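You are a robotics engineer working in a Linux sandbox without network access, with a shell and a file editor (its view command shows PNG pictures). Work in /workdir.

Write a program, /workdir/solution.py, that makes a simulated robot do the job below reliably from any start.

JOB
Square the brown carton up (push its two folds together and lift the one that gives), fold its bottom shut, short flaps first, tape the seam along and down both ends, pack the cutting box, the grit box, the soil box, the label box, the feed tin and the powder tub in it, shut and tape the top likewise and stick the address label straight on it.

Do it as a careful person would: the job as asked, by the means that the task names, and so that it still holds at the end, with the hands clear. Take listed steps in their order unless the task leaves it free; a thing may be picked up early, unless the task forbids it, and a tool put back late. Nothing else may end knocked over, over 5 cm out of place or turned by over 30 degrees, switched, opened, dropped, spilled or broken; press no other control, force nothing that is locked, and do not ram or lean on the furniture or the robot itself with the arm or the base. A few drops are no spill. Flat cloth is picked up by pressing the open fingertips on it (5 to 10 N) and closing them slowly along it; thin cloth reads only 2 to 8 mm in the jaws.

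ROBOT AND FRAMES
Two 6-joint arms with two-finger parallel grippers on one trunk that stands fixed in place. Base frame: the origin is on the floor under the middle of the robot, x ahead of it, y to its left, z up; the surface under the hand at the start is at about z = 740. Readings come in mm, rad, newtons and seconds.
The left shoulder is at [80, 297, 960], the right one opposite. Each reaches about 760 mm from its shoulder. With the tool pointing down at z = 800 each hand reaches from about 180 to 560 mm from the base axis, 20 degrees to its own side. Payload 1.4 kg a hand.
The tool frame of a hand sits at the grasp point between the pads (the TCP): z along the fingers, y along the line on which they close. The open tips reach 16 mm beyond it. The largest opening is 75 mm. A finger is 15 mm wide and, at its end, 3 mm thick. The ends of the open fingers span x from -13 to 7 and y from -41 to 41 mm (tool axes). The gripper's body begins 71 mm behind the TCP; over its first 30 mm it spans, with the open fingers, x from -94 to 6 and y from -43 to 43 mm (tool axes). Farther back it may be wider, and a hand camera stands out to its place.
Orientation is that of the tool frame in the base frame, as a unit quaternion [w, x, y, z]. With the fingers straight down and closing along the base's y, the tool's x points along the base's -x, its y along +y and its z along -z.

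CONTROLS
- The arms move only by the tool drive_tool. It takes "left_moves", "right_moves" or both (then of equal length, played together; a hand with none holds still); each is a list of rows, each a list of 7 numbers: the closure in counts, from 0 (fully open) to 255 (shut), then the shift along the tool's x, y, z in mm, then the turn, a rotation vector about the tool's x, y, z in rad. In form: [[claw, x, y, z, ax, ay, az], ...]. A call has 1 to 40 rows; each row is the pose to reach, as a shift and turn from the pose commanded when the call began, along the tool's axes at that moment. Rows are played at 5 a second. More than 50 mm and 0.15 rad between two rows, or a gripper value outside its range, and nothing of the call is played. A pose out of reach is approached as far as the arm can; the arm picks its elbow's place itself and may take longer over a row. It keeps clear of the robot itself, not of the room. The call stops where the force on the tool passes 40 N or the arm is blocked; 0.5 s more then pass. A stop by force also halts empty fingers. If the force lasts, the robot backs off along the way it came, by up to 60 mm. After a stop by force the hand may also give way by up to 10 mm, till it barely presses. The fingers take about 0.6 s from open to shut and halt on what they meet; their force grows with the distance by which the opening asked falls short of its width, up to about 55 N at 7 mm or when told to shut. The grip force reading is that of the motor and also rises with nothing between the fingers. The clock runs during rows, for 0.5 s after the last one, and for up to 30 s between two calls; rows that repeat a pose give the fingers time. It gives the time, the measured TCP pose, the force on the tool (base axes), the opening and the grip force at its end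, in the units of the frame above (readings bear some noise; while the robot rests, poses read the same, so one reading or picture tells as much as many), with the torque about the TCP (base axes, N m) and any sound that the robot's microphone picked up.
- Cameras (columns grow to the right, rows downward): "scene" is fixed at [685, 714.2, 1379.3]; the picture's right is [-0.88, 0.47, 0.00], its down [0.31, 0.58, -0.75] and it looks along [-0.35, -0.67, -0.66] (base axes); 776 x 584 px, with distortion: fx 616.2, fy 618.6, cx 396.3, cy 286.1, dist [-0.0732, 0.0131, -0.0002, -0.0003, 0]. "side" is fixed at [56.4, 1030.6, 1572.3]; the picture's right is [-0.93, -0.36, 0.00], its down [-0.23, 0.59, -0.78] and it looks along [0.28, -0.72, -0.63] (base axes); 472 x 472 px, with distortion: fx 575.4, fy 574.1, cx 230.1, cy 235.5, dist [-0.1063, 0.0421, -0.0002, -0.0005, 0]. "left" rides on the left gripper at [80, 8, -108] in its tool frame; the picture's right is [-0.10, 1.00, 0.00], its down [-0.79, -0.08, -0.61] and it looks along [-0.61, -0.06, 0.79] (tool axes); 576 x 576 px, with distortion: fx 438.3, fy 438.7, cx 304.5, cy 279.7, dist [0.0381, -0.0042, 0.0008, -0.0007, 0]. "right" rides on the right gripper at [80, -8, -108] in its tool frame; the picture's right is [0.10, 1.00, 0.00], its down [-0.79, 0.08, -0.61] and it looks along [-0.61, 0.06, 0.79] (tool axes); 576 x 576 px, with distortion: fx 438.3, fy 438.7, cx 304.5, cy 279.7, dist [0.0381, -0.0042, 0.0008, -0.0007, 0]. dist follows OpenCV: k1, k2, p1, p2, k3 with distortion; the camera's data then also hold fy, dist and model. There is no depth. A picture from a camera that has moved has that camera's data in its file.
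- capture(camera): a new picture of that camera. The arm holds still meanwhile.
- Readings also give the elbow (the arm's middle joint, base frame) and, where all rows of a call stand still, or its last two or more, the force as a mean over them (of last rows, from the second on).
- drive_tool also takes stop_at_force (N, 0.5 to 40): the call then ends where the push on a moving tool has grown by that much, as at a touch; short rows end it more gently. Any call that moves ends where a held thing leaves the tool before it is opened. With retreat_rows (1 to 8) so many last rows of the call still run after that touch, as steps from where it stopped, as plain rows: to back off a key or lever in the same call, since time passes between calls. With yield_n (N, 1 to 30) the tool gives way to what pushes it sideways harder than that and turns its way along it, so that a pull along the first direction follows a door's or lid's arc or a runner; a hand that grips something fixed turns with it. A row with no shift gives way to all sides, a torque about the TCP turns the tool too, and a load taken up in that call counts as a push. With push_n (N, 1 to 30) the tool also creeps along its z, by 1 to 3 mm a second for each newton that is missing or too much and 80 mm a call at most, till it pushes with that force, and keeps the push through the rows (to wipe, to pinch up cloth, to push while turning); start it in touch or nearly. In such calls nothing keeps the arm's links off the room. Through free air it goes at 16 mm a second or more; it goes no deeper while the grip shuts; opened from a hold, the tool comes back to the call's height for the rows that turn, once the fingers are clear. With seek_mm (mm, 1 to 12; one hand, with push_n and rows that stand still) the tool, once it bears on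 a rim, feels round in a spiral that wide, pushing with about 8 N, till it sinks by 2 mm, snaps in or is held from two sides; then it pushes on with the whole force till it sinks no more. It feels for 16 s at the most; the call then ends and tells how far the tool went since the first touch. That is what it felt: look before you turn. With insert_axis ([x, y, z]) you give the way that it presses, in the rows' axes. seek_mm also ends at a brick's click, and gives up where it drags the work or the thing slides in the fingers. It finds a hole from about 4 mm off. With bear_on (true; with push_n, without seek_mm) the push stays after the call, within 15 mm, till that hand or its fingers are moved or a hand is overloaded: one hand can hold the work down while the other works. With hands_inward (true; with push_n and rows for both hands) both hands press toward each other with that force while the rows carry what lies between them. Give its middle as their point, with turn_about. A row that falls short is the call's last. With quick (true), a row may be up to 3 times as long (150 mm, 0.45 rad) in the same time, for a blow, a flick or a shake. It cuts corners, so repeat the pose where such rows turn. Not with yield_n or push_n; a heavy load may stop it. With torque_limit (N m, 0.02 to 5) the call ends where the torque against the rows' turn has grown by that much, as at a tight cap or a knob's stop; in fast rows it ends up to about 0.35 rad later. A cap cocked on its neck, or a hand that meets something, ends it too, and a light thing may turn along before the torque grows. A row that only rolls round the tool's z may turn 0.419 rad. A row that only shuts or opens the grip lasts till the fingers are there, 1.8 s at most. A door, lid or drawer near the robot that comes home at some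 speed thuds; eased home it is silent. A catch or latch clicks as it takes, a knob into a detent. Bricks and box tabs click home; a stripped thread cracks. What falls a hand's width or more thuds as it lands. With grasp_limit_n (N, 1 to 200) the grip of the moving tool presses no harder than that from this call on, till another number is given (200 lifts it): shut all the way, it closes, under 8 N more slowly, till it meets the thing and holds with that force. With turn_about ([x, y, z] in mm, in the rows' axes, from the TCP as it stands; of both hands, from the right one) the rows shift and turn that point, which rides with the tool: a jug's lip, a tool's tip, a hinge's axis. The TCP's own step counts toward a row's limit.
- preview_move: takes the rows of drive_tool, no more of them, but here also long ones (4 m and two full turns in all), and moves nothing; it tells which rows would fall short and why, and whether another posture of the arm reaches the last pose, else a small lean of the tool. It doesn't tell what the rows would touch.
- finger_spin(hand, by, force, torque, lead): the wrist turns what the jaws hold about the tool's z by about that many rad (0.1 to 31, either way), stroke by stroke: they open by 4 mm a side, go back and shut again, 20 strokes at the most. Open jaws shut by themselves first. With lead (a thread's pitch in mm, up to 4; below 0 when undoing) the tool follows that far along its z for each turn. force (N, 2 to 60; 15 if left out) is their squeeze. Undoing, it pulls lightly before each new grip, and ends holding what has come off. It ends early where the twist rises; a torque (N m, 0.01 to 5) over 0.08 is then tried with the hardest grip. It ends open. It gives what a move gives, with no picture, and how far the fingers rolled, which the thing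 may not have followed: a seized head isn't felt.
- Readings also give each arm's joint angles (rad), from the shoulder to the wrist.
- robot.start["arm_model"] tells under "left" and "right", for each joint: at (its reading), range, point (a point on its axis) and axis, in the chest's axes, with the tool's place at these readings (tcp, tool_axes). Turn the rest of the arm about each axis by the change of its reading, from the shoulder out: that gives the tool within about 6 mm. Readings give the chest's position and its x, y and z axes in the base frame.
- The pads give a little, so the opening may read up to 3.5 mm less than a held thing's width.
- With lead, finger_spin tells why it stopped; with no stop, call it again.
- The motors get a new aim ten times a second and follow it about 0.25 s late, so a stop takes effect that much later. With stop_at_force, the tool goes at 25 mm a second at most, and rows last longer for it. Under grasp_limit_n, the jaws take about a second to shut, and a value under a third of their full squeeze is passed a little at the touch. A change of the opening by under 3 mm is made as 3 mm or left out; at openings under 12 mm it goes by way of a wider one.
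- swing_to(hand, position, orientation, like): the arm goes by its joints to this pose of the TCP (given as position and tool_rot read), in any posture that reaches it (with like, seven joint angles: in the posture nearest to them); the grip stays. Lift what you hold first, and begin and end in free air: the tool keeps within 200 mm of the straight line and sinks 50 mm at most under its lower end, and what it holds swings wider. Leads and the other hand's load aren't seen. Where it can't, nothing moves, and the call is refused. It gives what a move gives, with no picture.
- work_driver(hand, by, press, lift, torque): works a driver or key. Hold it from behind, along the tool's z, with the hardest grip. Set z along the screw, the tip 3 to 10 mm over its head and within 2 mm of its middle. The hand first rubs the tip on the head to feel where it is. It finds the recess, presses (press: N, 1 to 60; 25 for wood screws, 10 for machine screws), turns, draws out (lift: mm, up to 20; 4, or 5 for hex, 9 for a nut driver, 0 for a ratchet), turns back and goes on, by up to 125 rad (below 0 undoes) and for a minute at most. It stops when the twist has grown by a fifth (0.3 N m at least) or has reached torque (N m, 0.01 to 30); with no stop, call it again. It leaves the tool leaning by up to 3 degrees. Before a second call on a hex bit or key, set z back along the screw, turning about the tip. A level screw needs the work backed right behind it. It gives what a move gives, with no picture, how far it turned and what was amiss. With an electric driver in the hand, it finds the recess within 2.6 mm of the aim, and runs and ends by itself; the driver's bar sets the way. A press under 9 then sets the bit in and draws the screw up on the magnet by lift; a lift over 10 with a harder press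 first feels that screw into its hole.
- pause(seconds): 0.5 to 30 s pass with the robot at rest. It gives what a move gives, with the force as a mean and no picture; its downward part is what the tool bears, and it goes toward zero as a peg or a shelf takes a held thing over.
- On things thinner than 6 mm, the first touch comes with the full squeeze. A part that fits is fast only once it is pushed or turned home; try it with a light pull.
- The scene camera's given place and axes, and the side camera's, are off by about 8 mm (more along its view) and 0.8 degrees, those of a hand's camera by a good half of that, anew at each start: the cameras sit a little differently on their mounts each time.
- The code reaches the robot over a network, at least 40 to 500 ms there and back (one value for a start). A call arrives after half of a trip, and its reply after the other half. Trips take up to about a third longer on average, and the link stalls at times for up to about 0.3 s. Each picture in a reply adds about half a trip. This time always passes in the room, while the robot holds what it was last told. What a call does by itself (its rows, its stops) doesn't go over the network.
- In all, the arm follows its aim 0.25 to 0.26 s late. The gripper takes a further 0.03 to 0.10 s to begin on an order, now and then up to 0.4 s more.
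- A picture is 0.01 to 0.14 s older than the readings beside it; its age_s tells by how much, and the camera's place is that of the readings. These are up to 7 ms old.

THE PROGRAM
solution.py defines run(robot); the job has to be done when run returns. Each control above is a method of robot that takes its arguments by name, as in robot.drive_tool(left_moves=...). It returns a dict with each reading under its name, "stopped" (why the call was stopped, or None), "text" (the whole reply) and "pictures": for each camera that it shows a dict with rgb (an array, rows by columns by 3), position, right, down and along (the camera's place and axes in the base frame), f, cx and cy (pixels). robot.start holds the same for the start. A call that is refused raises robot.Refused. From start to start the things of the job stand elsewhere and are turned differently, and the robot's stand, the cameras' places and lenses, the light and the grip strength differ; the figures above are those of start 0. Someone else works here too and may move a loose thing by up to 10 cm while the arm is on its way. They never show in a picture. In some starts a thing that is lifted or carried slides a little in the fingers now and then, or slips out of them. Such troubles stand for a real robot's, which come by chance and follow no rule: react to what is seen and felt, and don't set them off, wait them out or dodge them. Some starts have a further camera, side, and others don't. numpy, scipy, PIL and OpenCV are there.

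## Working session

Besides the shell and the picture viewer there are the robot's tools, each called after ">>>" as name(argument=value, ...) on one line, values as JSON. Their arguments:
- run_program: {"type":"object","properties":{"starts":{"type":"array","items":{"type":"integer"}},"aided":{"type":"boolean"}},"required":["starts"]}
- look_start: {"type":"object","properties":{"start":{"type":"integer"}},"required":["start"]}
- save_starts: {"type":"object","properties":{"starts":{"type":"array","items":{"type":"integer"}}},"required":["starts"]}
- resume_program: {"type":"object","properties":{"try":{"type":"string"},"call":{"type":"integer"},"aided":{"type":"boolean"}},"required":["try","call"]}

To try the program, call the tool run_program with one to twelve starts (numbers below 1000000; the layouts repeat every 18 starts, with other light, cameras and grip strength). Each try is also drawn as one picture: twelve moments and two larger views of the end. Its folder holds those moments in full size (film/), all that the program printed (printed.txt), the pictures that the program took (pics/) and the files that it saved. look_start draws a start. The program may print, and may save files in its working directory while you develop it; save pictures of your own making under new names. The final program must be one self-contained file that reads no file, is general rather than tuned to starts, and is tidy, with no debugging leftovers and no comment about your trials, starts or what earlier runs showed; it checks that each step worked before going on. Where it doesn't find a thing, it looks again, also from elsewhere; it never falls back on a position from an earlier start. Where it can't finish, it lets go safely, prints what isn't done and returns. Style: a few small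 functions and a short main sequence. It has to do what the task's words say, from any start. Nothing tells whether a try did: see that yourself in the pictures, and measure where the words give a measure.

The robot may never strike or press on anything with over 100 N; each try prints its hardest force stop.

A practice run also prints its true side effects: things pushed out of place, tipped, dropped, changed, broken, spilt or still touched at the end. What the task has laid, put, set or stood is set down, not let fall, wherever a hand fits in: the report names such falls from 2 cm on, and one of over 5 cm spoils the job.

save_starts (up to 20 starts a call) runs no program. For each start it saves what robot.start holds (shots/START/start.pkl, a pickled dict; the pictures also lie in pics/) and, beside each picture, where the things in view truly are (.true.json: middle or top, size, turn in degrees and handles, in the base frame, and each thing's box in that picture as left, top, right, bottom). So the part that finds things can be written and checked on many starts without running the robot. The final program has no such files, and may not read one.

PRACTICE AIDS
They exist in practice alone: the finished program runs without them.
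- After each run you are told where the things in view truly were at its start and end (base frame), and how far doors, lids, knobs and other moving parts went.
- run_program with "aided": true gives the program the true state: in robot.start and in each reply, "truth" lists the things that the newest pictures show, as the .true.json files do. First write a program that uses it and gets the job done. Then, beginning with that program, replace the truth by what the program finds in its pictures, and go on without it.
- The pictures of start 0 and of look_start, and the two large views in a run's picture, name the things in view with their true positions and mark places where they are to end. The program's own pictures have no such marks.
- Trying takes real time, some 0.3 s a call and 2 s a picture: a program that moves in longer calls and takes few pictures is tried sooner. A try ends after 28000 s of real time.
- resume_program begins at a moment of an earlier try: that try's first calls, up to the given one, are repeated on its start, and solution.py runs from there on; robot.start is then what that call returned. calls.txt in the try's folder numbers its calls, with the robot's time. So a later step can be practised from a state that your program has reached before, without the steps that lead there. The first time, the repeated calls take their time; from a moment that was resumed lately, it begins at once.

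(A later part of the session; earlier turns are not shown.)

```bash
cd /workdir; wc -l src/*.py dev/*.py; cat src/a_geo.py src/b_arm.py
```

```text
   223 src/a_geo.py
   292 src/b_arm.py
    38 src/c_model.py
   210 src/d_calib.py
   254 src/e_see.py
   238 src/f_square.py
   149 src/g_turn.py
   121 src/h_shut.py
   213 src/i_tape.py
   220 src/j_pack.py
   129 src/k_label.py
    40 src/l_job.py
   156 dev/aid.py
    73 dev/ba.py
    97 dev/bot2.py
     5 dev/build.py
    48 dev/calib.py
   200 dev/d_calib_old.py
     9 dev/ed.py
    18 dev/exp.py
    28 dev/fit1.py
    28 dev/fit2.py
    17 dev/fl.py
    13 dev/fr.py
    15 dev/fr2.py
    27 dev/gauge.py
    42 dev/kin.py
    16 dev/lay.py
     5 dev/lib.py
    16 dev/mkset.py
    22 dev/plan18.py
    89 dev/rob.py
     7 dev/sh.py
     8 dev/stub.py
    33 dev/survey.py
    25 dev/t1.py
    14 dev/t10.py
    23 dev/t11.py
    18 dev/t12.py
    11 dev/t13.py
    18 dev/t14.py
    24 dev/t15.py
     7 dev/t16.py
    15 dev/t17.py
     4 dev/t18.py
     8 dev/t19.py
    18 dev/t2.py
     6 dev/t3.py
    23 dev/t4.py
    18 dev/t5.py
     6 dev/t6.py
    16 dev/t7.py
    15 dev/t8.py
    17 dev/t9.py
    51 dev/tape.py
    16 dev/tcal.py
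    15 dev/truecam.py
  3467 total
"""Makes up a flat carton, packs it, tapes it and labels it. Lengths are mm, forces N, frames 4x4 matrices."""
import functools
import heapq
import itertools
import re
from types import SimpleNamespace as Record

import cv2
import numpy as np
from scipy import ndimage, sparse, spatial
from scipy.spatial.transform import Rotation

A = np.array
X, Y, Z = EYE = np.eye(3)
TABLE = 740.


class Failed(Exception):
    """A step that did not work and cannot be made good."""


class Slipped(Failed):
    """What a hand carried has left it."""


# ---------------------------------------------------------------- geometry

def norm(v):
    return np.linalg.norm(v, axis=-1)


def unit(v):
    return np.asarray(v, float) / (norm(v)[..., None] + 1e-12)


def sin(degrees):
    return np.sin(np.radians(degrees))


def cos(degrees):
    return np.cos(np.radians(degrees))


def skew(v):
    return np.cross(EYE, np.asarray(v, float)[..., None, :])


def rot(vector):
    angle, K = norm(vector)[..., None, None], skew(unit(vector))
    return EYE + np.sin(angle) * K + (1 - np.cos(angle)) * K @ K


def rotvec(R):
    return Rotation.from_matrix(R.reshape(-1, 3, 3)).as_rotvec().reshape(R.shape[:-1])


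def turn(axis, degrees):
    return rot(np.radians(degrees)[..., None] * axis)


def angle(a, b):
    """Degrees between two directions."""
    return np.degrees(np.arccos(np.clip((unit(a) * unit(b)).sum(-1), -1, 1)))


def apart(R, S):
    """Degrees between two orientations."""
    return np.degrees(np.arccos(np.clip(((R * S).sum((-1, -2)) - 1) / 2, -1, 1)))


def heading(v):
    return np.degrees(np.arctan2(v[..., 1], v[..., 0]))


def axes(z, x):
    """The orientation with this z axis whose x axis is nearest to x."""
    y = unit(np.cross(z, x))
    return np.stack(np.broadcast_arrays(np.cross(y, unit(z)), y, unit(z)), -1)


def pose(p=(0, 0, 0), R=EYE):
    T = np.zeros(np.broadcast_shapes(np.shape(p)[:-1], R.shape[:-2]) + (4, 4))
    T[..., :3, :3], T[..., :3, 3], T[..., 3, 3] = R, p, 1
    return T


def pos(T):
    return T[..., :3, 3]


def ori(T):
    return T[..., :3, :3]


inv = np.linalg.inv


def times(R, v):
    return (R @ np.asarray(v, float)[..., None])[..., 0]


def apply(T, points):
    return times(ori(T), points) + pos(T)


def moved(T, shift):
    return pose(pos(T) + shift, ori(T))


def placed(point, R, offset):
    """The pose with orientation R whose own point `offset` lies at `point`."""
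    return pose(point - times(R, offset), R)


def between(T, U, part, offset=(0, 0, 0)):
    """Poses on the way from T to U on which their point `offset` goes straight."""
    part = np.asarray(part, float)[..., None]
    R = ori(T) @ rot(part * rotvec(ori(T).swapaxes(-1, -2) @ ori(U)))
    return placed((1 - part) * apply(T, offset) + part * apply(U, offset), R, offset)


def box(T, size):
    return Record(T=T, half=A(size, float) / 2)


def rim(half):
    """Points round a box at half its height, in its own frame."""
    counts = np.ceil(half[:2] / 12).astype(int) + 1
    return A([(x * half[0], y * half[1], 0) for x in np.linspace(-1, 1, counts[0]) for y in np.linspace(-1, 1, counts[1]) if 1 in (abs(x), abs(y))])


# ---------------------------------------------------------------- the arms' build

HANDS = ('left', 'right')
SIDE = {'left': 1, 'right': -1}
DOWN = axes(-Z, -X)
FORWARD = axes(X, -Z)
TIP, BEYOND = A([-1., 0, 16]), A([0, 0, 60.])
FINGER = ((14.5, -8, 3), (0, -17, 6), (-20, -30, 9), (-35, -48, 15), (-52, -75, 24))    # z, least x, thickness
JOINTS = ((Z, (60, 0, 960)), (Y, (20, 0, 0)), (Y, (0, 0, 264)), (Y, (245, 0, 60)), (Z, (74, 0, 0)), (X, (0, 0, 0)))
LOW = A([-2.5, -1.536, .3, -1.536, -1.536, -2.059])
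HIGH = A([2.5, 2.059, 3.054, 1.536, 1.536, 2.059])
STIFFNESS = A([80, 80, 80, 10, 10, 10.])                  # of the motors, N m / rad
FLEX = np.radians([.05, .05, .03, .35, 1.4, .6])          # behind the motors, rad / N m
GIVE = FLEX / 2                                           # the same under a load on the tool
FRICTION = np.radians([.27, .57, .55, .45, .48, .39])     # how far a joint trails its command
MASSES = ((1, (0, 0, 132), 1.4), (2, (122, 0, 55), 1.), (3, (40, 0, 20), .45), (4, (0, 0, 0), .4), (5, (70, 0, 0), .7))


def links(hand, q):
    """The frames of the six links and of the tool."""
    T, frames = pose(300 * SIDE[hand] * Y), []
    for (axis, offset), a in zip(JOINTS, np.moveaxis(q - [0, 0, np.pi / 2, 0, 0, 0], -1, 0)):
        T = T @ pose(offset, rot(a[..., None] * axis))
        frames.append(T)
    return frames + [T @ pose((166.3, 0, -44), FORWARD)]


def joints(hand, T):
    """The joint angles for a tool pose, and their least margin to a limit (below 0: out of reach)."""
    x, y, z = np.moveaxis(apply(T, (-44, 0, -166.3)) - (60, 300 * SIDE[hand], 960), -1, 0)
    swivel = np.arctan2(y, x)
    R = rot(-swivel[..., None] * Z) @ ori(T) @ FORWARD.T
    pitch = np.arctan2(-R[..., 2, 0], R[..., 0, 0])
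    out, up, fore = np.hypot(x, y) - 20 - 74 * np.cos(pitch), z + 74 * np.sin(pitch), np.hypot(245, 60)
    bend = np.arccos(np.clip((out ** 2 + up ** 2 - 264 ** 2 - fore ** 2) / (2 * 264 * fore), -1, 1))
    shoulder = np.arctan2(out, up) - np.arctan2(fore * np.sin(bend), 264 + fore * np.cos(bend))
    elbow = bend + np.arctan2(60, 245)
    q = np.stack([swivel, shoulder, elbow, (pitch - shoulder - elbow + 1.5 * np.pi) % (2 * np.pi) - np.pi,
                  np.arcsin(np.clip(R[..., 1, 0], -1, 1)), np.arctan2(-R[..., 1, 2], R[..., 1, 1])], -1)
    return q, np.minimum(np.minimum(q - LOW, HIGH - q).min(-1), (264 + fore - np.hypot(out, up)) / 100)


def torques(frames, point, force):
    """The joint torques (N m) of a force that acts at a point."""
    return np.stack([(times(ori(T), axis) * np.cross(point - pos(T), force)).sum(-1) / 1000
                     for T, (axis, _) in zip(frames, JOINTS)], -1)


def sag(frames):
    """How far the joints bend under the arm's own weight."""
    return FLEX * sum(torques(frames, apply(frames[k], centre), -9.81 * mass * Z) * (np.arange(6) <= k)
                      for k, centre, mass in MASSES)


def hull(hand, width):
    """Balls that outline an arm, as rows of link, x, y, z and radius."""
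    balls = [(1, 0, 0, z, 42) for z in (130, 200, 264)] + [(2, x, 0, 60, 38) for x in (60, 120, 180, 245)]
    balls += [(3, 40, 0, 45, 35), (3, 74, 0, 58, 38), (4, 0, 0, 0, 34), (4, 45, 0, 0, 34),
              (6, 80, 8 * SIDE[hand], -108, 21), (6, 52, 0, -115, 9), (6, 36, 0, -117, 9), (6, 20, 0, -120, 9)]
    balls += [(6, x, y, -80, 10) for x in (-84, -58, -30, -4) for y in (-33, 0, 33)]
    balls += [(6, x, side * (width / 2 + 22), -66, 9) for x in (-85, -58, -30, -3) for side in (-1, 1)]
    for z, back, thick in FINGER:
        balls += [(6, x, side * (width + thick) / 2, z, thick / 2) for side in (-1, 1)
                  for x in np.linspace(back + thick / 2, 6 - thick / 2, 2 if z > -10 else 3)]
    return A(balls, float)


def ball_centres(hand, q, balls):
    frames = np.stack(links(hand, q), -3)
    return apply(frames[..., balls[:, 0].astype(int), :, :], balls[:, 1:4])


def clearance(points, boxes, table=True):
    """Each point's distance from the table top and the nearest box (below 0: inside)."""
    flat = points.reshape(-1, 3).astype(np.float32)
    least = flat[:, 2] - np.float32(TABLE if table else 0)
    for b in boxes:
        d = np.abs(ori(b.T).T.astype(np.float32) @ (flat - pos(b.T).astype(np.float32)).T) - b.half[:, None].astype(np.float32)
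        least = np.minimum(least, np.sqrt((np.maximum(d, 0) ** 2).sum(0)) + np.minimum(d.max(0), 0))
    return least.reshape(points.shape[:-1])


def spread_orientations():
    k = np.arange(260)
    z = times(turn(Z, 137.508 * k), np.stack([np.sqrt(1 - (k / 130 - .996) ** 2), 0 * k, k / 130 - .996], -1))
    z = z[(z[:, 2] < .2) & (z[:, 0] > -.45)]
    return (axes(z, X + Z + .01 * Y)[:, None] @ turn(Z, np.arange(0, 360, 18))).reshape(-1, 3, 3)


ORIENTATIONS = spread_orientations()
BODY = [box(pose(middle), size) for middle, size in (((0, 0, 890), (300, 860, 60)), ((0, 0, 800), (336, 500, 100)), ((0, 0, 1250), (120, 100, 700)),
                                                     ((60, 300, 950), (90, 90, 70)), ((60, -300, 950), (90, 90, 70)))]

# ---------------------------------------------------------------- moving the arms

class Arm:
    """One arm: where it truly is, where it is meant to be, and the command that puts it there."""

    def __init__(self, hand, error):
        self.hand, self.side = hand, SIDE[hand]
        self.error = error              # joint zeros, place of the foot, seat of the camera
        self.width, self.force = 75., np.zeros(3)
        self.point = TIP                # where the force acts, in the tool's frame
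        self.load, self.least = [], 0   # balls round what is held, and the least opening that holds it
        self.hold = None                # the hand's pose in the frame of what it holds
        self.sighted = None             # the frame of what it holds, in the tool's frame, as its camera saw it
        self.weight, self.centre = 0., TIP
        self.sense, self.trim = np.zeros(6), np.zeros(6)

    def take(self, reply):
        w, x, y, z = reply[self.hand + '_tool_rot']
        self.read = pose(reply[self.hand + '_position'], Rotation.from_quat([x, y, z, w]).as_matrix())
        self.opening, self.felt = reply[self.hand + '_width'], A(reply[self.hand + '_ft_force'])

    @property
    def bent(self):
        q = joints(self.hand, self.read)[0]
        frames = links(self.hand, q)
        return q + sag(frames) - GIVE * self.torque(frames, self.force, self.point)

    def torque(self, frames, force, point):
        return torques(frames, apply(frames[-1], point), force) + torques(frames, apply(frames[-1], self.centre), self.weight * Z)

    @property
    def T(self):
        return moved(links(self.hand, self.bent + self.error[:6])[-1], self.error[6:9])

    def angles(self, T, force=np.zeros(3), point=None):
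        """The readings that belong to a true pose, the lead that makes a force there, and the margin to the limits."""
        T = moved(T, -self.error[6:9])
        q, margin = joints(self.hand, T)
        frames = links(self.hand, q)
        torque = self.torque(frames, force, self.point if point is None else point)
        q = q - self.error[:6] - sag(frames) + GIVE * torque
        lead = torque / STIFFNESS
        return q, lead, np.minimum(np.minimum(q + lead - LOW, HIGH - q - lead).min(-1), np.maximum(margin, 0) * 3 + margin)

    @property
    def ahead(self):
        """How far the point on which the force acts lies from its aim."""
        return apply(self.T, self.point) - apply(self.aim, self.point)

    def balls(self, width=None):
        return np.vstack([hull(self.hand, self.width if width is None else width)] + [(6, *b) for b in self.load])

    def forget(self):
        """After a stop the robot takes the measured pose for its command."""
        self.raw, self.aim = self.read, self.T
        self.force, self.sense, self.trim = np.zeros(3), np.zeros(6), np.zeros(6)

    def commands(self, path, forces):
        """Joint commands along a path that make up for the joints' errors, friction and softness."""
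        q, lead, _ = self.angles(path, forces)
        last, rows = self.angles(self.aim, self.force)[0], []
        for now, push in zip(q, lead):
            step, last = now - last, now
            self.trim = self.trim * np.exp(-np.abs(step) / np.where(step * self.trim < 0, .003, .1))
            self.sense = np.clip(self.sense + step / .003, -1, 1)
            rows.append(now + push + FRICTION * self.sense + self.trim)
        return np.clip(rows, LOW + .01, HIGH - .01)


class Rig:
    """The robot, moved by true poses and by the forces that the hands are to exert."""

    def __init__(self, robot):
        self.robot, self.error, self.heard = robot, np.zeros(42), set()
        self.errors = {name: self.error[slot] for name, slot in SLOTS.items()}
        self.fixed = [name for name in robot.start['pictures'] if name not in HANDS]
        self.arms = [Arm(hand, self.errors[hand]) for hand in HANDS]
        self.left, self.right = self.arms
        self.take(robot.start)
        for arm in self.arms:
            self.zero(arm)

    def take(self, reply):
        self.clock = reply.get('clock', getattr(self, 'clock', 0))
        for arm in self.arms:
            if arm.hand + '_position' in reply:
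                arm.take(reply)

    def call(self, name, **arguments):
        reply = getattr(self.robot, name)(**arguments)
        self.take(reply)
        self.heard.update(*(re.findall(r'\w+', line) for line in re.findall('heard: (.*)', reply['text'])))
        return reply

    def other(self, arm):
        return self.right if arm is self.left else self.left

    def shoot(self, name):
        return Shot(self, name, self.call('capture', camera=name)['pictures'][name])

    def wait(self, seconds):
        self.call('pause', seconds=float(np.clip(seconds, .5, 30)))

    def zero(self, arm):
        """Makes the robot's command known by setting it to the pose that is read."""
        T = arm.read
        x, y, z, w = Rotation.from_matrix(ori(T)).as_quat()
        try:
            self.call('swing_to', hand=arm.hand, position=pos(T).tolist(), orientation=[w, x, y, z])
            arm.unsure = False
        except self.robot.Refused:
            arm.unsure = True
        arm.forget()
        arm.raw = T

    def send(self, commands, widths=None, **options):
        """Plays joint commands {arm: rows}, with more rows where the steps are long. Tells why it stopped, if it did."""
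        poses = {arm: np.concatenate([[arm.raw], links(arm.hand, q)[-1]]) for arm, q in commands.items()}
        steps = np.max([np.maximum(norm(np.diff(pos(T), axis=0)) / 46, apart(ori(T[1:]), ori(T[:-1])) / 8)
                        for T in poses.values()], axis=0)
        index, part = A([(i, (k + 1) / n) for i, n in enumerate(np.floor(steps).astype(int) + 1) for k in range(n)]).T
        for first in range(0, len(index), 40):
            i, moves, ends = index[first:first + 40].astype(int), {}, {}
            for arm, T in poses.items():
                rows = between(T[i], T[i + 1], part[first:first + 40])
                ends[arm], rows = rows[-1], inv(arm.raw) @ rows
                width = widths[arm][i] if widths else np.full(len(i), arm.width)
                moves[arm.hand + '_moves'] = np.c_[np.clip(255 * (1 - width / 75), 0, 255), pos(rows), rotvec(ori(rows))].tolist()
            reply = self.call('drive_tool', **moves, **options)
            for arm in poses:
                arm.raw = ends[arm]
                if arm.load and (arm.opening < arm.least or 'left the tool' in reply['text']):
                    self.after_stop({**reply, 'text': ''}, commands, widths, i) if reply['stopped'] else self.zero(arm)
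                    arm.load, arm.weight = [], 0
                    raise Slipped(f'something slipped out of the {arm.hand} hand')
            if reply['stopped']:
                return self.after_stop(reply, commands, widths, i)
            if 'out of reach' in reply['text']:
                for arm in poses:
                    self.zero(arm)
                return 'out of reach'

    def after_stop(self, reply, commands, widths, index):
        """A stop slackens both arms: renews the push of one that stood still, and goes on if nothing was amiss."""
        for arm in self.arms:
            arm.raw, arm.unsure = arm.read, True
        row = re.search(r'stopped in row (\d+)', reply['text'])
        rest = slice(index[int(row[1]) - 1 if row else -1], None)
        still = {arm: arm.commands(A([arm.aim] * 2), arm.force) for arm in self.arms if arm not in commands and arm.force.any()}
        harmless = 'left the tool' in reply['text']
        if still:
            self.send(still)
        if harmless:
            return self.send({arm: q[rest] for arm, q in commands.items()}, widths and {arm: w[rest] for arm, w in widths.items()})
        for arm in commands:
            self.zero(arm)
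        return reply['stopped']

    def move(self, paths, forces=None, speed=150, rest=0, widths=None, **options):
        """Moves arms together along {arm: poses}; the {arm: forces} that they exert and their widths change from pose to pose."""
        keys, states = {}, {}
        for arm, path in zip(paths, np.broadcast_arrays(*[np.reshape(path, (-1, 4, 4)) for path in paths.values()])):
            keys[arm] = np.concatenate([[arm.aim], path])
            states[arm] = np.tile(np.r_[arm.force, arm.width], (len(keys[arm]), 1))
            states[arm][1:, :3], states[arm][1:, 3] = (forces or {}).get(arm, arm.force), (widths or {}).get(arm, arm.width)
        spans = np.max([np.max([norm(np.diff(apply(T, arm.point), axis=0)) / speed,
                                apart(ori(T[1:]), ori(T[:-1])) / min(38, 12 + speed / 5),
                                norm(np.diff(states[arm], axis=0) / (12, 12, 12, 25))], axis=0) for arm, T in keys.items()], axis=0)
        clock = np.r_[0, np.cumsum(spans + 1e-6)]
        count = int(np.ceil(clock[-1] * 5))
        u = np.interp(np.arange(1, count + rest + 1) / count * clock[-1], clock, np.arange(len(clock)))
        i = np.minimum(u.astype(int), len(spans) - 1)
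        commands, openings = {}, {}
        for arm, T in keys.items():
            state = states[arm][i] + (u - i)[:, None] * (states[arm][i + 1] - states[arm][i])
            commands[arm], openings[arm] = arm.commands(between(T[i], T[i + 1], u - i, arm.point), state[:, :3]), state[:, 3]
            arm.aim, arm.force, arm.width = T[-1], state[-1, :3], state[-1, 3]
        return self.send(commands, openings, **options)

    def grip(self, arm, width, **options):
        arm.width = width
        return self.move({arm: arm.aim}, rest=3, **options)

    def settle(self, *arms, within=1., tries=4):
        """Corrects what is left of the position error of hands that touch nothing."""
        for _ in range(tries):
            commands = {}
            for arm in arms:
                if max(norm(arm.ahead), 2 * apart(ori(arm.T), ori(arm.aim))) > within:
                    now = joints(arm.hand, arm.read)[0]
                    want, lead, _ = arm.angles(arm.aim, arm.force)
                    short, lag = want - now, joints(arm.hand, arm.raw)[0] - now - lead
                    way = np.sign(short)
                    lag = np.where(np.abs(short) > .0008, way * np.maximum(way * lag, .75 * FRICTION), lag - short)
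                    arm.sense = np.clip(lag / FRICTION, -1, 1)
                    arm.trim = np.clip(lag - FRICTION * arm.sense, -.04, .04)
                    commands[arm] = arm.commands(A([arm.aim] * 2), arm.force)
            if not commands or self.send(commands):
                return

    def room(self, arm, q, balls, boxes, partner=None):
        """The free distance round each ball of an arm: to the boxes, and to the other arm at a pose (False: leave it out)."""
        centres = ball_centres(arm.hand, q, balls)
        room = clearance(centres, BODY + boxes)
        local = apply(inv(links(arm.hand, q)[1])[..., None, :, :], centres)
        own = norm(local - np.clip(local[..., 2:], 0, 264) * Z) - 45
        room = np.where(balls[:, 0] > 3, np.minimum(room, own), room)
        if partner is not False:
            other = self.other(arm)
            theirs = other.balls()
            theirs = theirs[theirs[:, 4] > 4]
            points = ball_centres(other.hand, joints(other.hand, other.aim if partner is None else partner)[0], theirs)
            bulk = theirs[:, 4] + 8 + 10 * (theirs[:, 0] < 4)
            gaps = [(spatial.distance.cdist(part, points) - bulk).min(-1) for part in np.array_split(centres.reshape(-1, 3), room.size // 4000 + 1)]
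            room = np.minimum(room, np.concatenate(gaps).reshape(room.shape) - 10 * (balls[:, 0] < 4))
        return room - balls[:, 4]

    def strain(self, arm, poses, boxes, force=np.zeros(3), width=None, partner=None, point=None):
        """A cost for each pose: near 0 with room to spare, over 20 at a joint's limit or in a collision."""
        point = arm.point if point is None else point
        q, _, margin = arm.angles(poses, force, point)
        cost = (np.maximum(0, .22 - margin) / .09) ** 2 + 50 * (margin < .02)
        balls = arm.balls(width)
        reach = np.where(balls[:, 0] < 6, 200, np.hypot(balls[:, 1] - point[0], balls[:, 3] - point[2]))
        balls, need, fit = balls[reach > 22], np.minimum(20, reach[reach > 22] / 5), margin > 0
        if fit.any():
            room = (self.room(arm, q[fit] + arm.error[:6], balls, boxes, partner) / need).min(-1)
            cost[fit] += 8 * np.maximum(0, 1 - room) ** 2 + 12 * (room < 0)
        return cost

    def travel(self, arm, goal, boxes, speed=200, rest=0):
        """Takes an arm round the boxes and the other arm to a pose."""
        if arm.unsure:
            self.zero(arm)
        ends = A([arm.aim, goal])
        lifts = [moved(ends, lift * Z - back * ends[:, :3, 2]) for lift, back in ((0, 60), (70, 0), (140, 0), (130, 80), (240, 0))]
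        spots = [pose((x, y * arm.side, z), turn(Y, -50) @ DOWN) for x in (330, 450) for y in (150, 380) for z in (1000, 1150)]
        nodes, margin = joints(arm.hand, np.concatenate([ends, *lifts, spots]))
        nodes = np.vstack([np.clip(nodes[:2], LOW, HIGH), nodes[2:][margin[2:] > .05]])
        balls = arm.balls()
        need = np.minimum(22, self.room(arm, nodes[:2], balls, boxes) - 1)
        origin = ball_centres(arm.hand, nodes[:2], balls)

        def leg(i, j):
            size = np.abs(nodes[i] - nodes[j]).max()
            return np.linspace(nodes[i], nodes[j], int(size / .04) + 2)

        def cost(i, j):
            q = leg(i, j)
            gone = norm(ball_centres(arm.hand, q, balls)[:, None] - origin)
            lack = np.minimum(22, (need + gone / 6).min(1)) - self.room(arm, q, balls, boxes)
            return ((np.maximum(0, lack.max(-1)) / 7) ** 3).sum()

        queue, done = [(0, True, (0,))], set()
        while True:
            total, checked, route = heapq.heappop(queue)
            if route[-1] in done:
                continue
            if not checked:
                heapq.heappush(queue, (total + cost(*route[-2:]), True, route))
            elif route[-1] == 1:
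                break
            else:
                done.add(route[-1])
                for j in set(range(len(nodes))) - done:
                    heapq.heappush(queue, (total + .1 + norm((nodes[j] - nodes[route[-1]]) * [1, 1, 1, .6, .6, .3]), False, route + (j,)))
        path = links(arm.hand, np.vstack([leg(i, j)[1:] for i, j in zip(route, route[1:])]))[-1]
        path[-1] = goal
        stopped = self.move({arm: path}, speed=speed, rest=rest)
        if not stopped and (arm.unsure or norm(arm.ahead) > 14 or apart(ori(arm.T), ori(goal)) > 4):
            note('astray', arm.hand, arm.ahead, apart(ori(arm.T), ori(goal)))  # DEV
            self.zero(arm)
            stopped = self.move({arm: goal})
        return stopped


def smoothest(orientations, costs, stiffness=1.):
    """Picks one orientation for each stage so that their costs and the turns between them are least."""
    keep = [np.argsort(c)[:500] for c in costs]
    options = [np.broadcast_to(orientations, (len(costs),) + orientations.shape[-3:][-3:])[i][k] for i, k in enumerate(keep)]
    total, back = costs[0][keep[0]], []
    for before, now, c, k in zip(options, options[1:], costs[1:], keep[1:]):
        turns = 3 - now.reshape(-1, 9) @ before.reshape(-1, 9).T
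        ways = total + 15 * stiffness * turns
        back.append(ways.argmin(1))
        total = ways.min(1) + c[k]
    picks = [total.argmin()]
    for b in back[::-1]:
        picks.insert(0, b[picks[0]])
    return A([o[i] for o, i in zip(options, picks)]), max(c[k[i]] for c, k, i in zip(costs, keep, picks))
```

```bash
cd /workdir; cat src/c_model.py src/g_turn.py src/l_job.py
```

```text
# ---------------------------------------------------------------- the carton's build

LENGTH, WIDTH, HEIGHT, FLAP, CARD = 240., 170., 101., 86., 3.5
TOP = HEIGHT / 2 + CARD / 2


class Carton:
    """x runs along the long walls, z along the tube. The flaps are counted +x, +y, -x, -y, first at the +z end."""

    def __init__(self, T, corner=90., flaps=(0,) * 8):
        self.T, self.corner, self.flaps = T, corner, A(flaps, float)

    def but(self, **changes):
        return Carton(**{**vars(self), **changes})

    def folded(self, angles):
        flaps = self.flaps.copy()
        flaps[list(angles)] = list(angles.values())
        return self.but(flaps=flaps)

    def wall(self, k):
        """A wall's frame: at its middle, x outward, z along the tube."""
        across = times(turn(Z, self.corner), X)
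        middle, out = (WIDTH / 2 * across, Y) if k % 2 else (LENGTH / 2 * X, np.cross(across, Z))
        sign = 1 if k % 4 < 2 else -1
        return self.T @ pose(sign * (middle + CARD / 2 * out), axes(Z, sign * out))

    def flap(self, k):
        """A flap's frame: at the middle of its crease, x outward, z toward its free edge."""
        end = pose(R=turn(X, 180. * (k > 3))) @ pose((0, 0, HEIGHT / 2 - (0 if k % 2 else 4)))
        return self.wall(k) @ end @ pose(R=turn(Y, -(self.flaps[..., k])))

    def panels(self):
        spans = (WIDTH, LENGTH) * 4
        walls = [box(self.wall(k), (CARD, spans[k], HEIGHT - (0 if k % 2 else 8))) for k in range(4)]
        return walls + [box(self.flap(k) @ pose(FLAP / 2 * Z), (CARD, spans[k] - 6, FLAP)) for k in range(8)]


# ---------------------------------------------------------------- turning the carton between both hands

def work_spot(scene, room):
    """A level frame, y along the seam, where the carton stands free and the hands reach it well."""
    spots = A(list(itertools.product(range(372, 443, 10), range(-100, 1, 10), range(130, 147, 4))), float)
    frames = pose(spots * (1, 1, 0), turn(Z, spots[:, 2] - 90))
    cost = norm((spots - (412, -60, 138)) / (15, 25, 5)) ** 2 + crowding(frames, rim(A([90, 125])), room, 35) / 3
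    cost += crowding(frames, [(a, b, 0) for a in (-25, 25) for b in (-160, 150)], room, 22) / 3
    return frames[(cost + (np.maximum(0, 105 - scene.on_table(pos(frames))) / 8) ** 2).argmin()]


def somersault(carton, place, degrees):
    """Stages from a carton on the table to one turned head over heels that stands at a place (a level frame, y along the seam)."""
    stages = [carton]
    level = pose(pos(carton.T), axes(Z, np.cross(carton.T[:3, 0] * np.sign(carton.T[1, 0]), Z)))
    own = ori(level).T @ ori(carton.T)
    parts = np.linspace(0, 1, int(abs(degrees) / 22) + 1)
    for part, lift in [(p, 28) for p in parts] + [(1, -1)]:
        frame = between(level, place, part)
        now = carton.but(T=pose(pos(frame) * (1, 1, 0), ori(frame) @ turn(Y, part * degrees) @ own))
        lowest = min(b.T[2, 3] - np.abs(b.T[2, :3]) @ b.half for b in now.panels())
        stages.append(now.but(T=moved(now.T, (TABLE + lift - lowest) * Z)))
    return stages


def level_frame(carton):
    """The frame on the table under the carton whose y runs along the seam."""
    return pose(pos(carton.T) * (1, 1, 0), axes(Z, np.cross(seam_of(carton), Z)))


def end_paths(rig, frames, room):
    """Paths and directions for shut fingertips that bear on both end walls, on the y axis of each frame."""
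    paths, ways = {}, {}
    for arm in rig.arms:
        ways[arm] = -arm.side * frames[:, :3, 1]
        places = pos(frames) - (LENGTH / 2 + CARD) * ways[arm]
        stages = [(p, 10 * w, room + [box(T, (380, LENGTH + 2 * CARD, 380))], pointing(w, 40)) for p, w, T in zip(places, ways[arm], frames)]
        paths[arm] = fingertip_path(rig, arm, stages, 8)
    return paths, ways


def carry(rig, carton, place, room, plan, squeeze, degrees=0):
    """Takes the carton between the fingertips of both hands to a place, turning it about its seam on the way.

    The plan's rows are the part of the way, the fingertips' place across the seam and their height.
    """
    plan = A(plan, float)
    frames = between(level_frame(carton), place, plan[:, 0])
    paths, ways = end_paths(rig, frames @ pose(plan[:, 1:2] * X + (TABLE + plan[:, 2:]) * Z), room)
    forces = {arm: squeeze * way for arm, way in ways.items()}
    for arm, path in paths.items():
        arm.width, arm.point = 0, TIP
        rig.travel(arm, moved(path[0], -22 * ways[arm][0]), room + carton.panels())
    rig.move({arm: moved(path[0], -7 * ways[arm][0]) for arm, path in paths.items()}, speed=50)
    rig.settle(*rig.arms, within=1.5, tries=2)
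    rig.move(at_stage(paths, [0, 0]), {arm: [0 * Z, f[0]] for arm, f in forces.items()}, speed=30, rest=2)
    lead = dict.fromkeys(paths, 0)
    for i, frame in list(enumerate(frames))[1:]:
        rig.move({arm: moved(path[i], lead[arm]) for arm, path in paths.items()}, at_stage(forces, i), speed=50)
        if sum(arm.ahead @ ways[arm][i] for arm in paths) > 25:
            break
        misses, seam = A([arm.ahead + lead[arm] for arm in paths]), frame[:3, 1]
        misses -= np.outer((misses - misses.mean(0)) @ seam, seam)
        lead = {arm: lead[arm] - .6 * miss for arm, miss in zip(paths, misses)}
    rig.move({arm: [moved(arm.aim, -4 * ways[arm][-1]), moved(arm.aim, 25 * (Z - ways[arm][-1]))] for arm in paths}, dict.fromkeys(paths, 0 * Z), speed=60)
    T = place @ inv(frames[0]) @ carton.T
    return resting(carton.but(T=pose(pos(T), turn(place[:3, 1], degrees) @ ori(T))))


def stand_up(rig, carton, place, room):
    """Pinches the upper flap at its left edge, with the right hand as a stop across from it, and stands the tube on end."""
    left, right = rig.arms
    stages = somersault(carton, place, 90)
    k = 1 if carton.T[2, 1] > 0 else 3
    F = carton.flap(k)
    side = np.sign(F[1, 1])
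    choices = A(list(itertools.product((50, 58, 66), range(-20, 21, 10), (0, 6, 12))), float)
    tilts = np.r_[1, np.linspace(1, 0, len(stages) - 2), 0]
    paths = A([c.flap(k) @ pose(side * (LENGTH / 2 - 11) * Y + choices[:, :1] * Z, turn(X, side * choices[:, 1])
                                @ turn(Z, -side * tilt * choices[:, 2]) @ axes(-side * Y, -Z)) for c, tilt in zip(stages, tilts)])
    costs = A([rig.strain(left, T, room, width=26, partner=False, point=np.zeros(3)) for T in (*paths, paths[0] @ pose(-35 * Z))])
    best = (costs.max(0) + norm((choices - (66, 0, 0)) / (16, 20, 9)) ** 2).argmin()
    path, way = paths[:, best], -side * F[:3, 1]
    note('cost', 'pinch', costs[:, best].max())  # DEV
    edge = apply(F, (-10, -side * (LENGTH / 2 + 2), 55))
    stop = fingertip_path(rig, right, [(edge, 0 * Z, room + carton.panels(), pointing(-Z, 20))])[0]
    left.width, left.point, right.width, right.point = 26, np.zeros(3), 0, TIP
    rig.travel(right, moved(stop, 18 * way), room + carton.panels())
    rig.travel(left, moved(path[0], -45 * way), room + carton.panels())
    rig.move({left: moved(path[0], -38 * way), right: moved(stop, 4 * way)}, speed=40)
    rig.settle(left, right, within=1.5, tries=2)
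    rig.move({left: path[0], right: stop}, {left: 5 * way, right: -5 * way}, speed=35)
    rig.grip(left, 0)
    rig.move({left: path[0], right: moved(stop, 50 * way + 20 * Z)}, {left: 0 * Z, right: 0 * Z})
    park(rig, right, room + carton.panels())
    left.weight, left.centre = 1.3, apply(inv(path[0]), pos(carton.T))
    for i in range(1, len(stages) - 1):
        rig.move({left: path[i]}, speed=100)
    left.weight = 0
    rig.move({left: path[-1]}, speed=40, rest=2)
    rig.grip(left, 26)
    rig.move({left: moved(path[-1], -45 * path[-1][:3, 2])}, speed=60)
    return resting(stages[-1].folded({upper_flaps(stages[-1])[0][0]: 16}))


def bring(rig, scene, within):
    """Slides the standing carton until it is near enough to its spot."""
    for _ in range(3):
        now, height = level_frame(scene.carton), min(scene.carton.T[2, 3] - TABLE + 15, 115)
        if norm(pos(now) - pos(scene.spot)) < within and apart(ori(now), ori(scene.spot)) < within / 3:
            return
        plan = [(part, 0, height) for part in (0, .5, .9, 1, 1)]
        see_carton(rig, scene, [carry(rig, scene.carton, scene.spot, scene.room(), plan, 9 if scene.packed else 6)], corner=10)


def stand_on_end(rig, scene):
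    standing = stand_up(rig, scene.carton, scene.spot @ pose(14 * Y), scene.room())
    if see_carton(rig, scene, [standing, scene.carton], corner=8, flaps=12).T[2, 2] < .5:
        raise Failed('the carton still lies on its side')


# Led over the edge of its far flap, the carton rolls on its side; lifted low by its open end, it swings on to its bottom.
LAYING_OVER = (0, -55, 157), (.5, -70, 182), (1, -78, 200), (1, -45, 204), (1, -10, 205), (1, 25, 203), (1, 55, 195), (1, 50, 170), (1, 22, 146)
RIGHTING = (0, -43, 52), (.3, -43, 76), (.7, -38, 98), (1, -32, 110), (1, -30, 100), (1, -30, 90)


def tape_on_top(shots, carton):
    top = level_frame(carton) @ pose((TABLE + HEIGHT + FLAP) * Z)
    return fit(shots, lambda n: [outline('tape', top @ flat_pose(n, 0), (48, LENGTH), 6)], (0, 0, 0), (15, 0, 5), (1, 1, .5), (7, 4))[1] > .15


def see_turned(rig, scene, expected):
    """Finds the carton with its bottom taped; if it stands, the tape tells which end is up."""
    carton = see_carton(rig, scene, expected, flaps=10)
    if abs(carton.T[2, 2]) > .5 and tape_on_top(scene.shots, carton) != (carton.T[2, 2] > 0):
        other_way = resting(carton.but(T=pose(pos(carton.T), turn(seam_of(carton), 180.) @ ori(carton.T)), flaps=expected[0].flaps))
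        scene.carton = fit_carton(scene.shots, [other_way], 20, 5, flaps=10) or other_way


def turn_over(rig, scene):
    squeeze = 7
    for _ in range(5):
        carton = scene.carton
        if carton.T[2, 2] < -.5:
            return
        plan, squeeze = (LAYING_OVER, 7) if carton.T[2, 2] > .5 else (RIGHTING, squeeze - 1)
        see_turned(rig, scene, [carry(rig, carton, scene.spot, scene.room(), plan, squeeze, 90), carton])
    raise Failed('the carton does not come upright')


# ---------------------------------------------------------------- the job

STEPS = (make_room, square_up, stand_on_end, fold_in, seal, turn_over, pack, fold_in, seal, put_gun_back, label_carton)


def clear_hands(rig, scene):
    """Takes both hands off the work, lays the gun down if it is held, and parks the arms."""
    for arm in rig.arms:
        if arm.force.any():
            rig.move({arm: [arm.aim, moved(arm.aim, 30 * Z - 30 * arm.aim[:3, 2])]}, {arm: 0 * Z}, speed=80)
    if rig.right.weight == GUN_WEIGHT:
        leave_gun(rig, scene, scene.things[GUN].T)
    for arm in rig.arms:
        park(rig, arm, scene.boxes())


def persist(rig, scene, step):
    """Does a step; if it fails, clears the hands and begins it again."""
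    for tries_left in (2, 1, 0):
        try:
            return step(rig, scene)
        except (Failed, rig.robot.Refused) as trouble:
            print('Trouble:', trouble)
            clear_hands(rig, scene)
            if not tries_left:
                raise


def run(robot):
    rig, todo = Rig(robot), list(STEPS)
    try:
        scene = find_things(rig)
        while todo:
            persist(rig, scene, todo[0])
            todo.pop(0)
        clear_hands(rig, scene)
    except (Failed, robot.Refused) as trouble:
        print(f'Given up because {trouble}. Not done:', ', '.join(step.__name__.replace('_', ' ') for step in todo))
```

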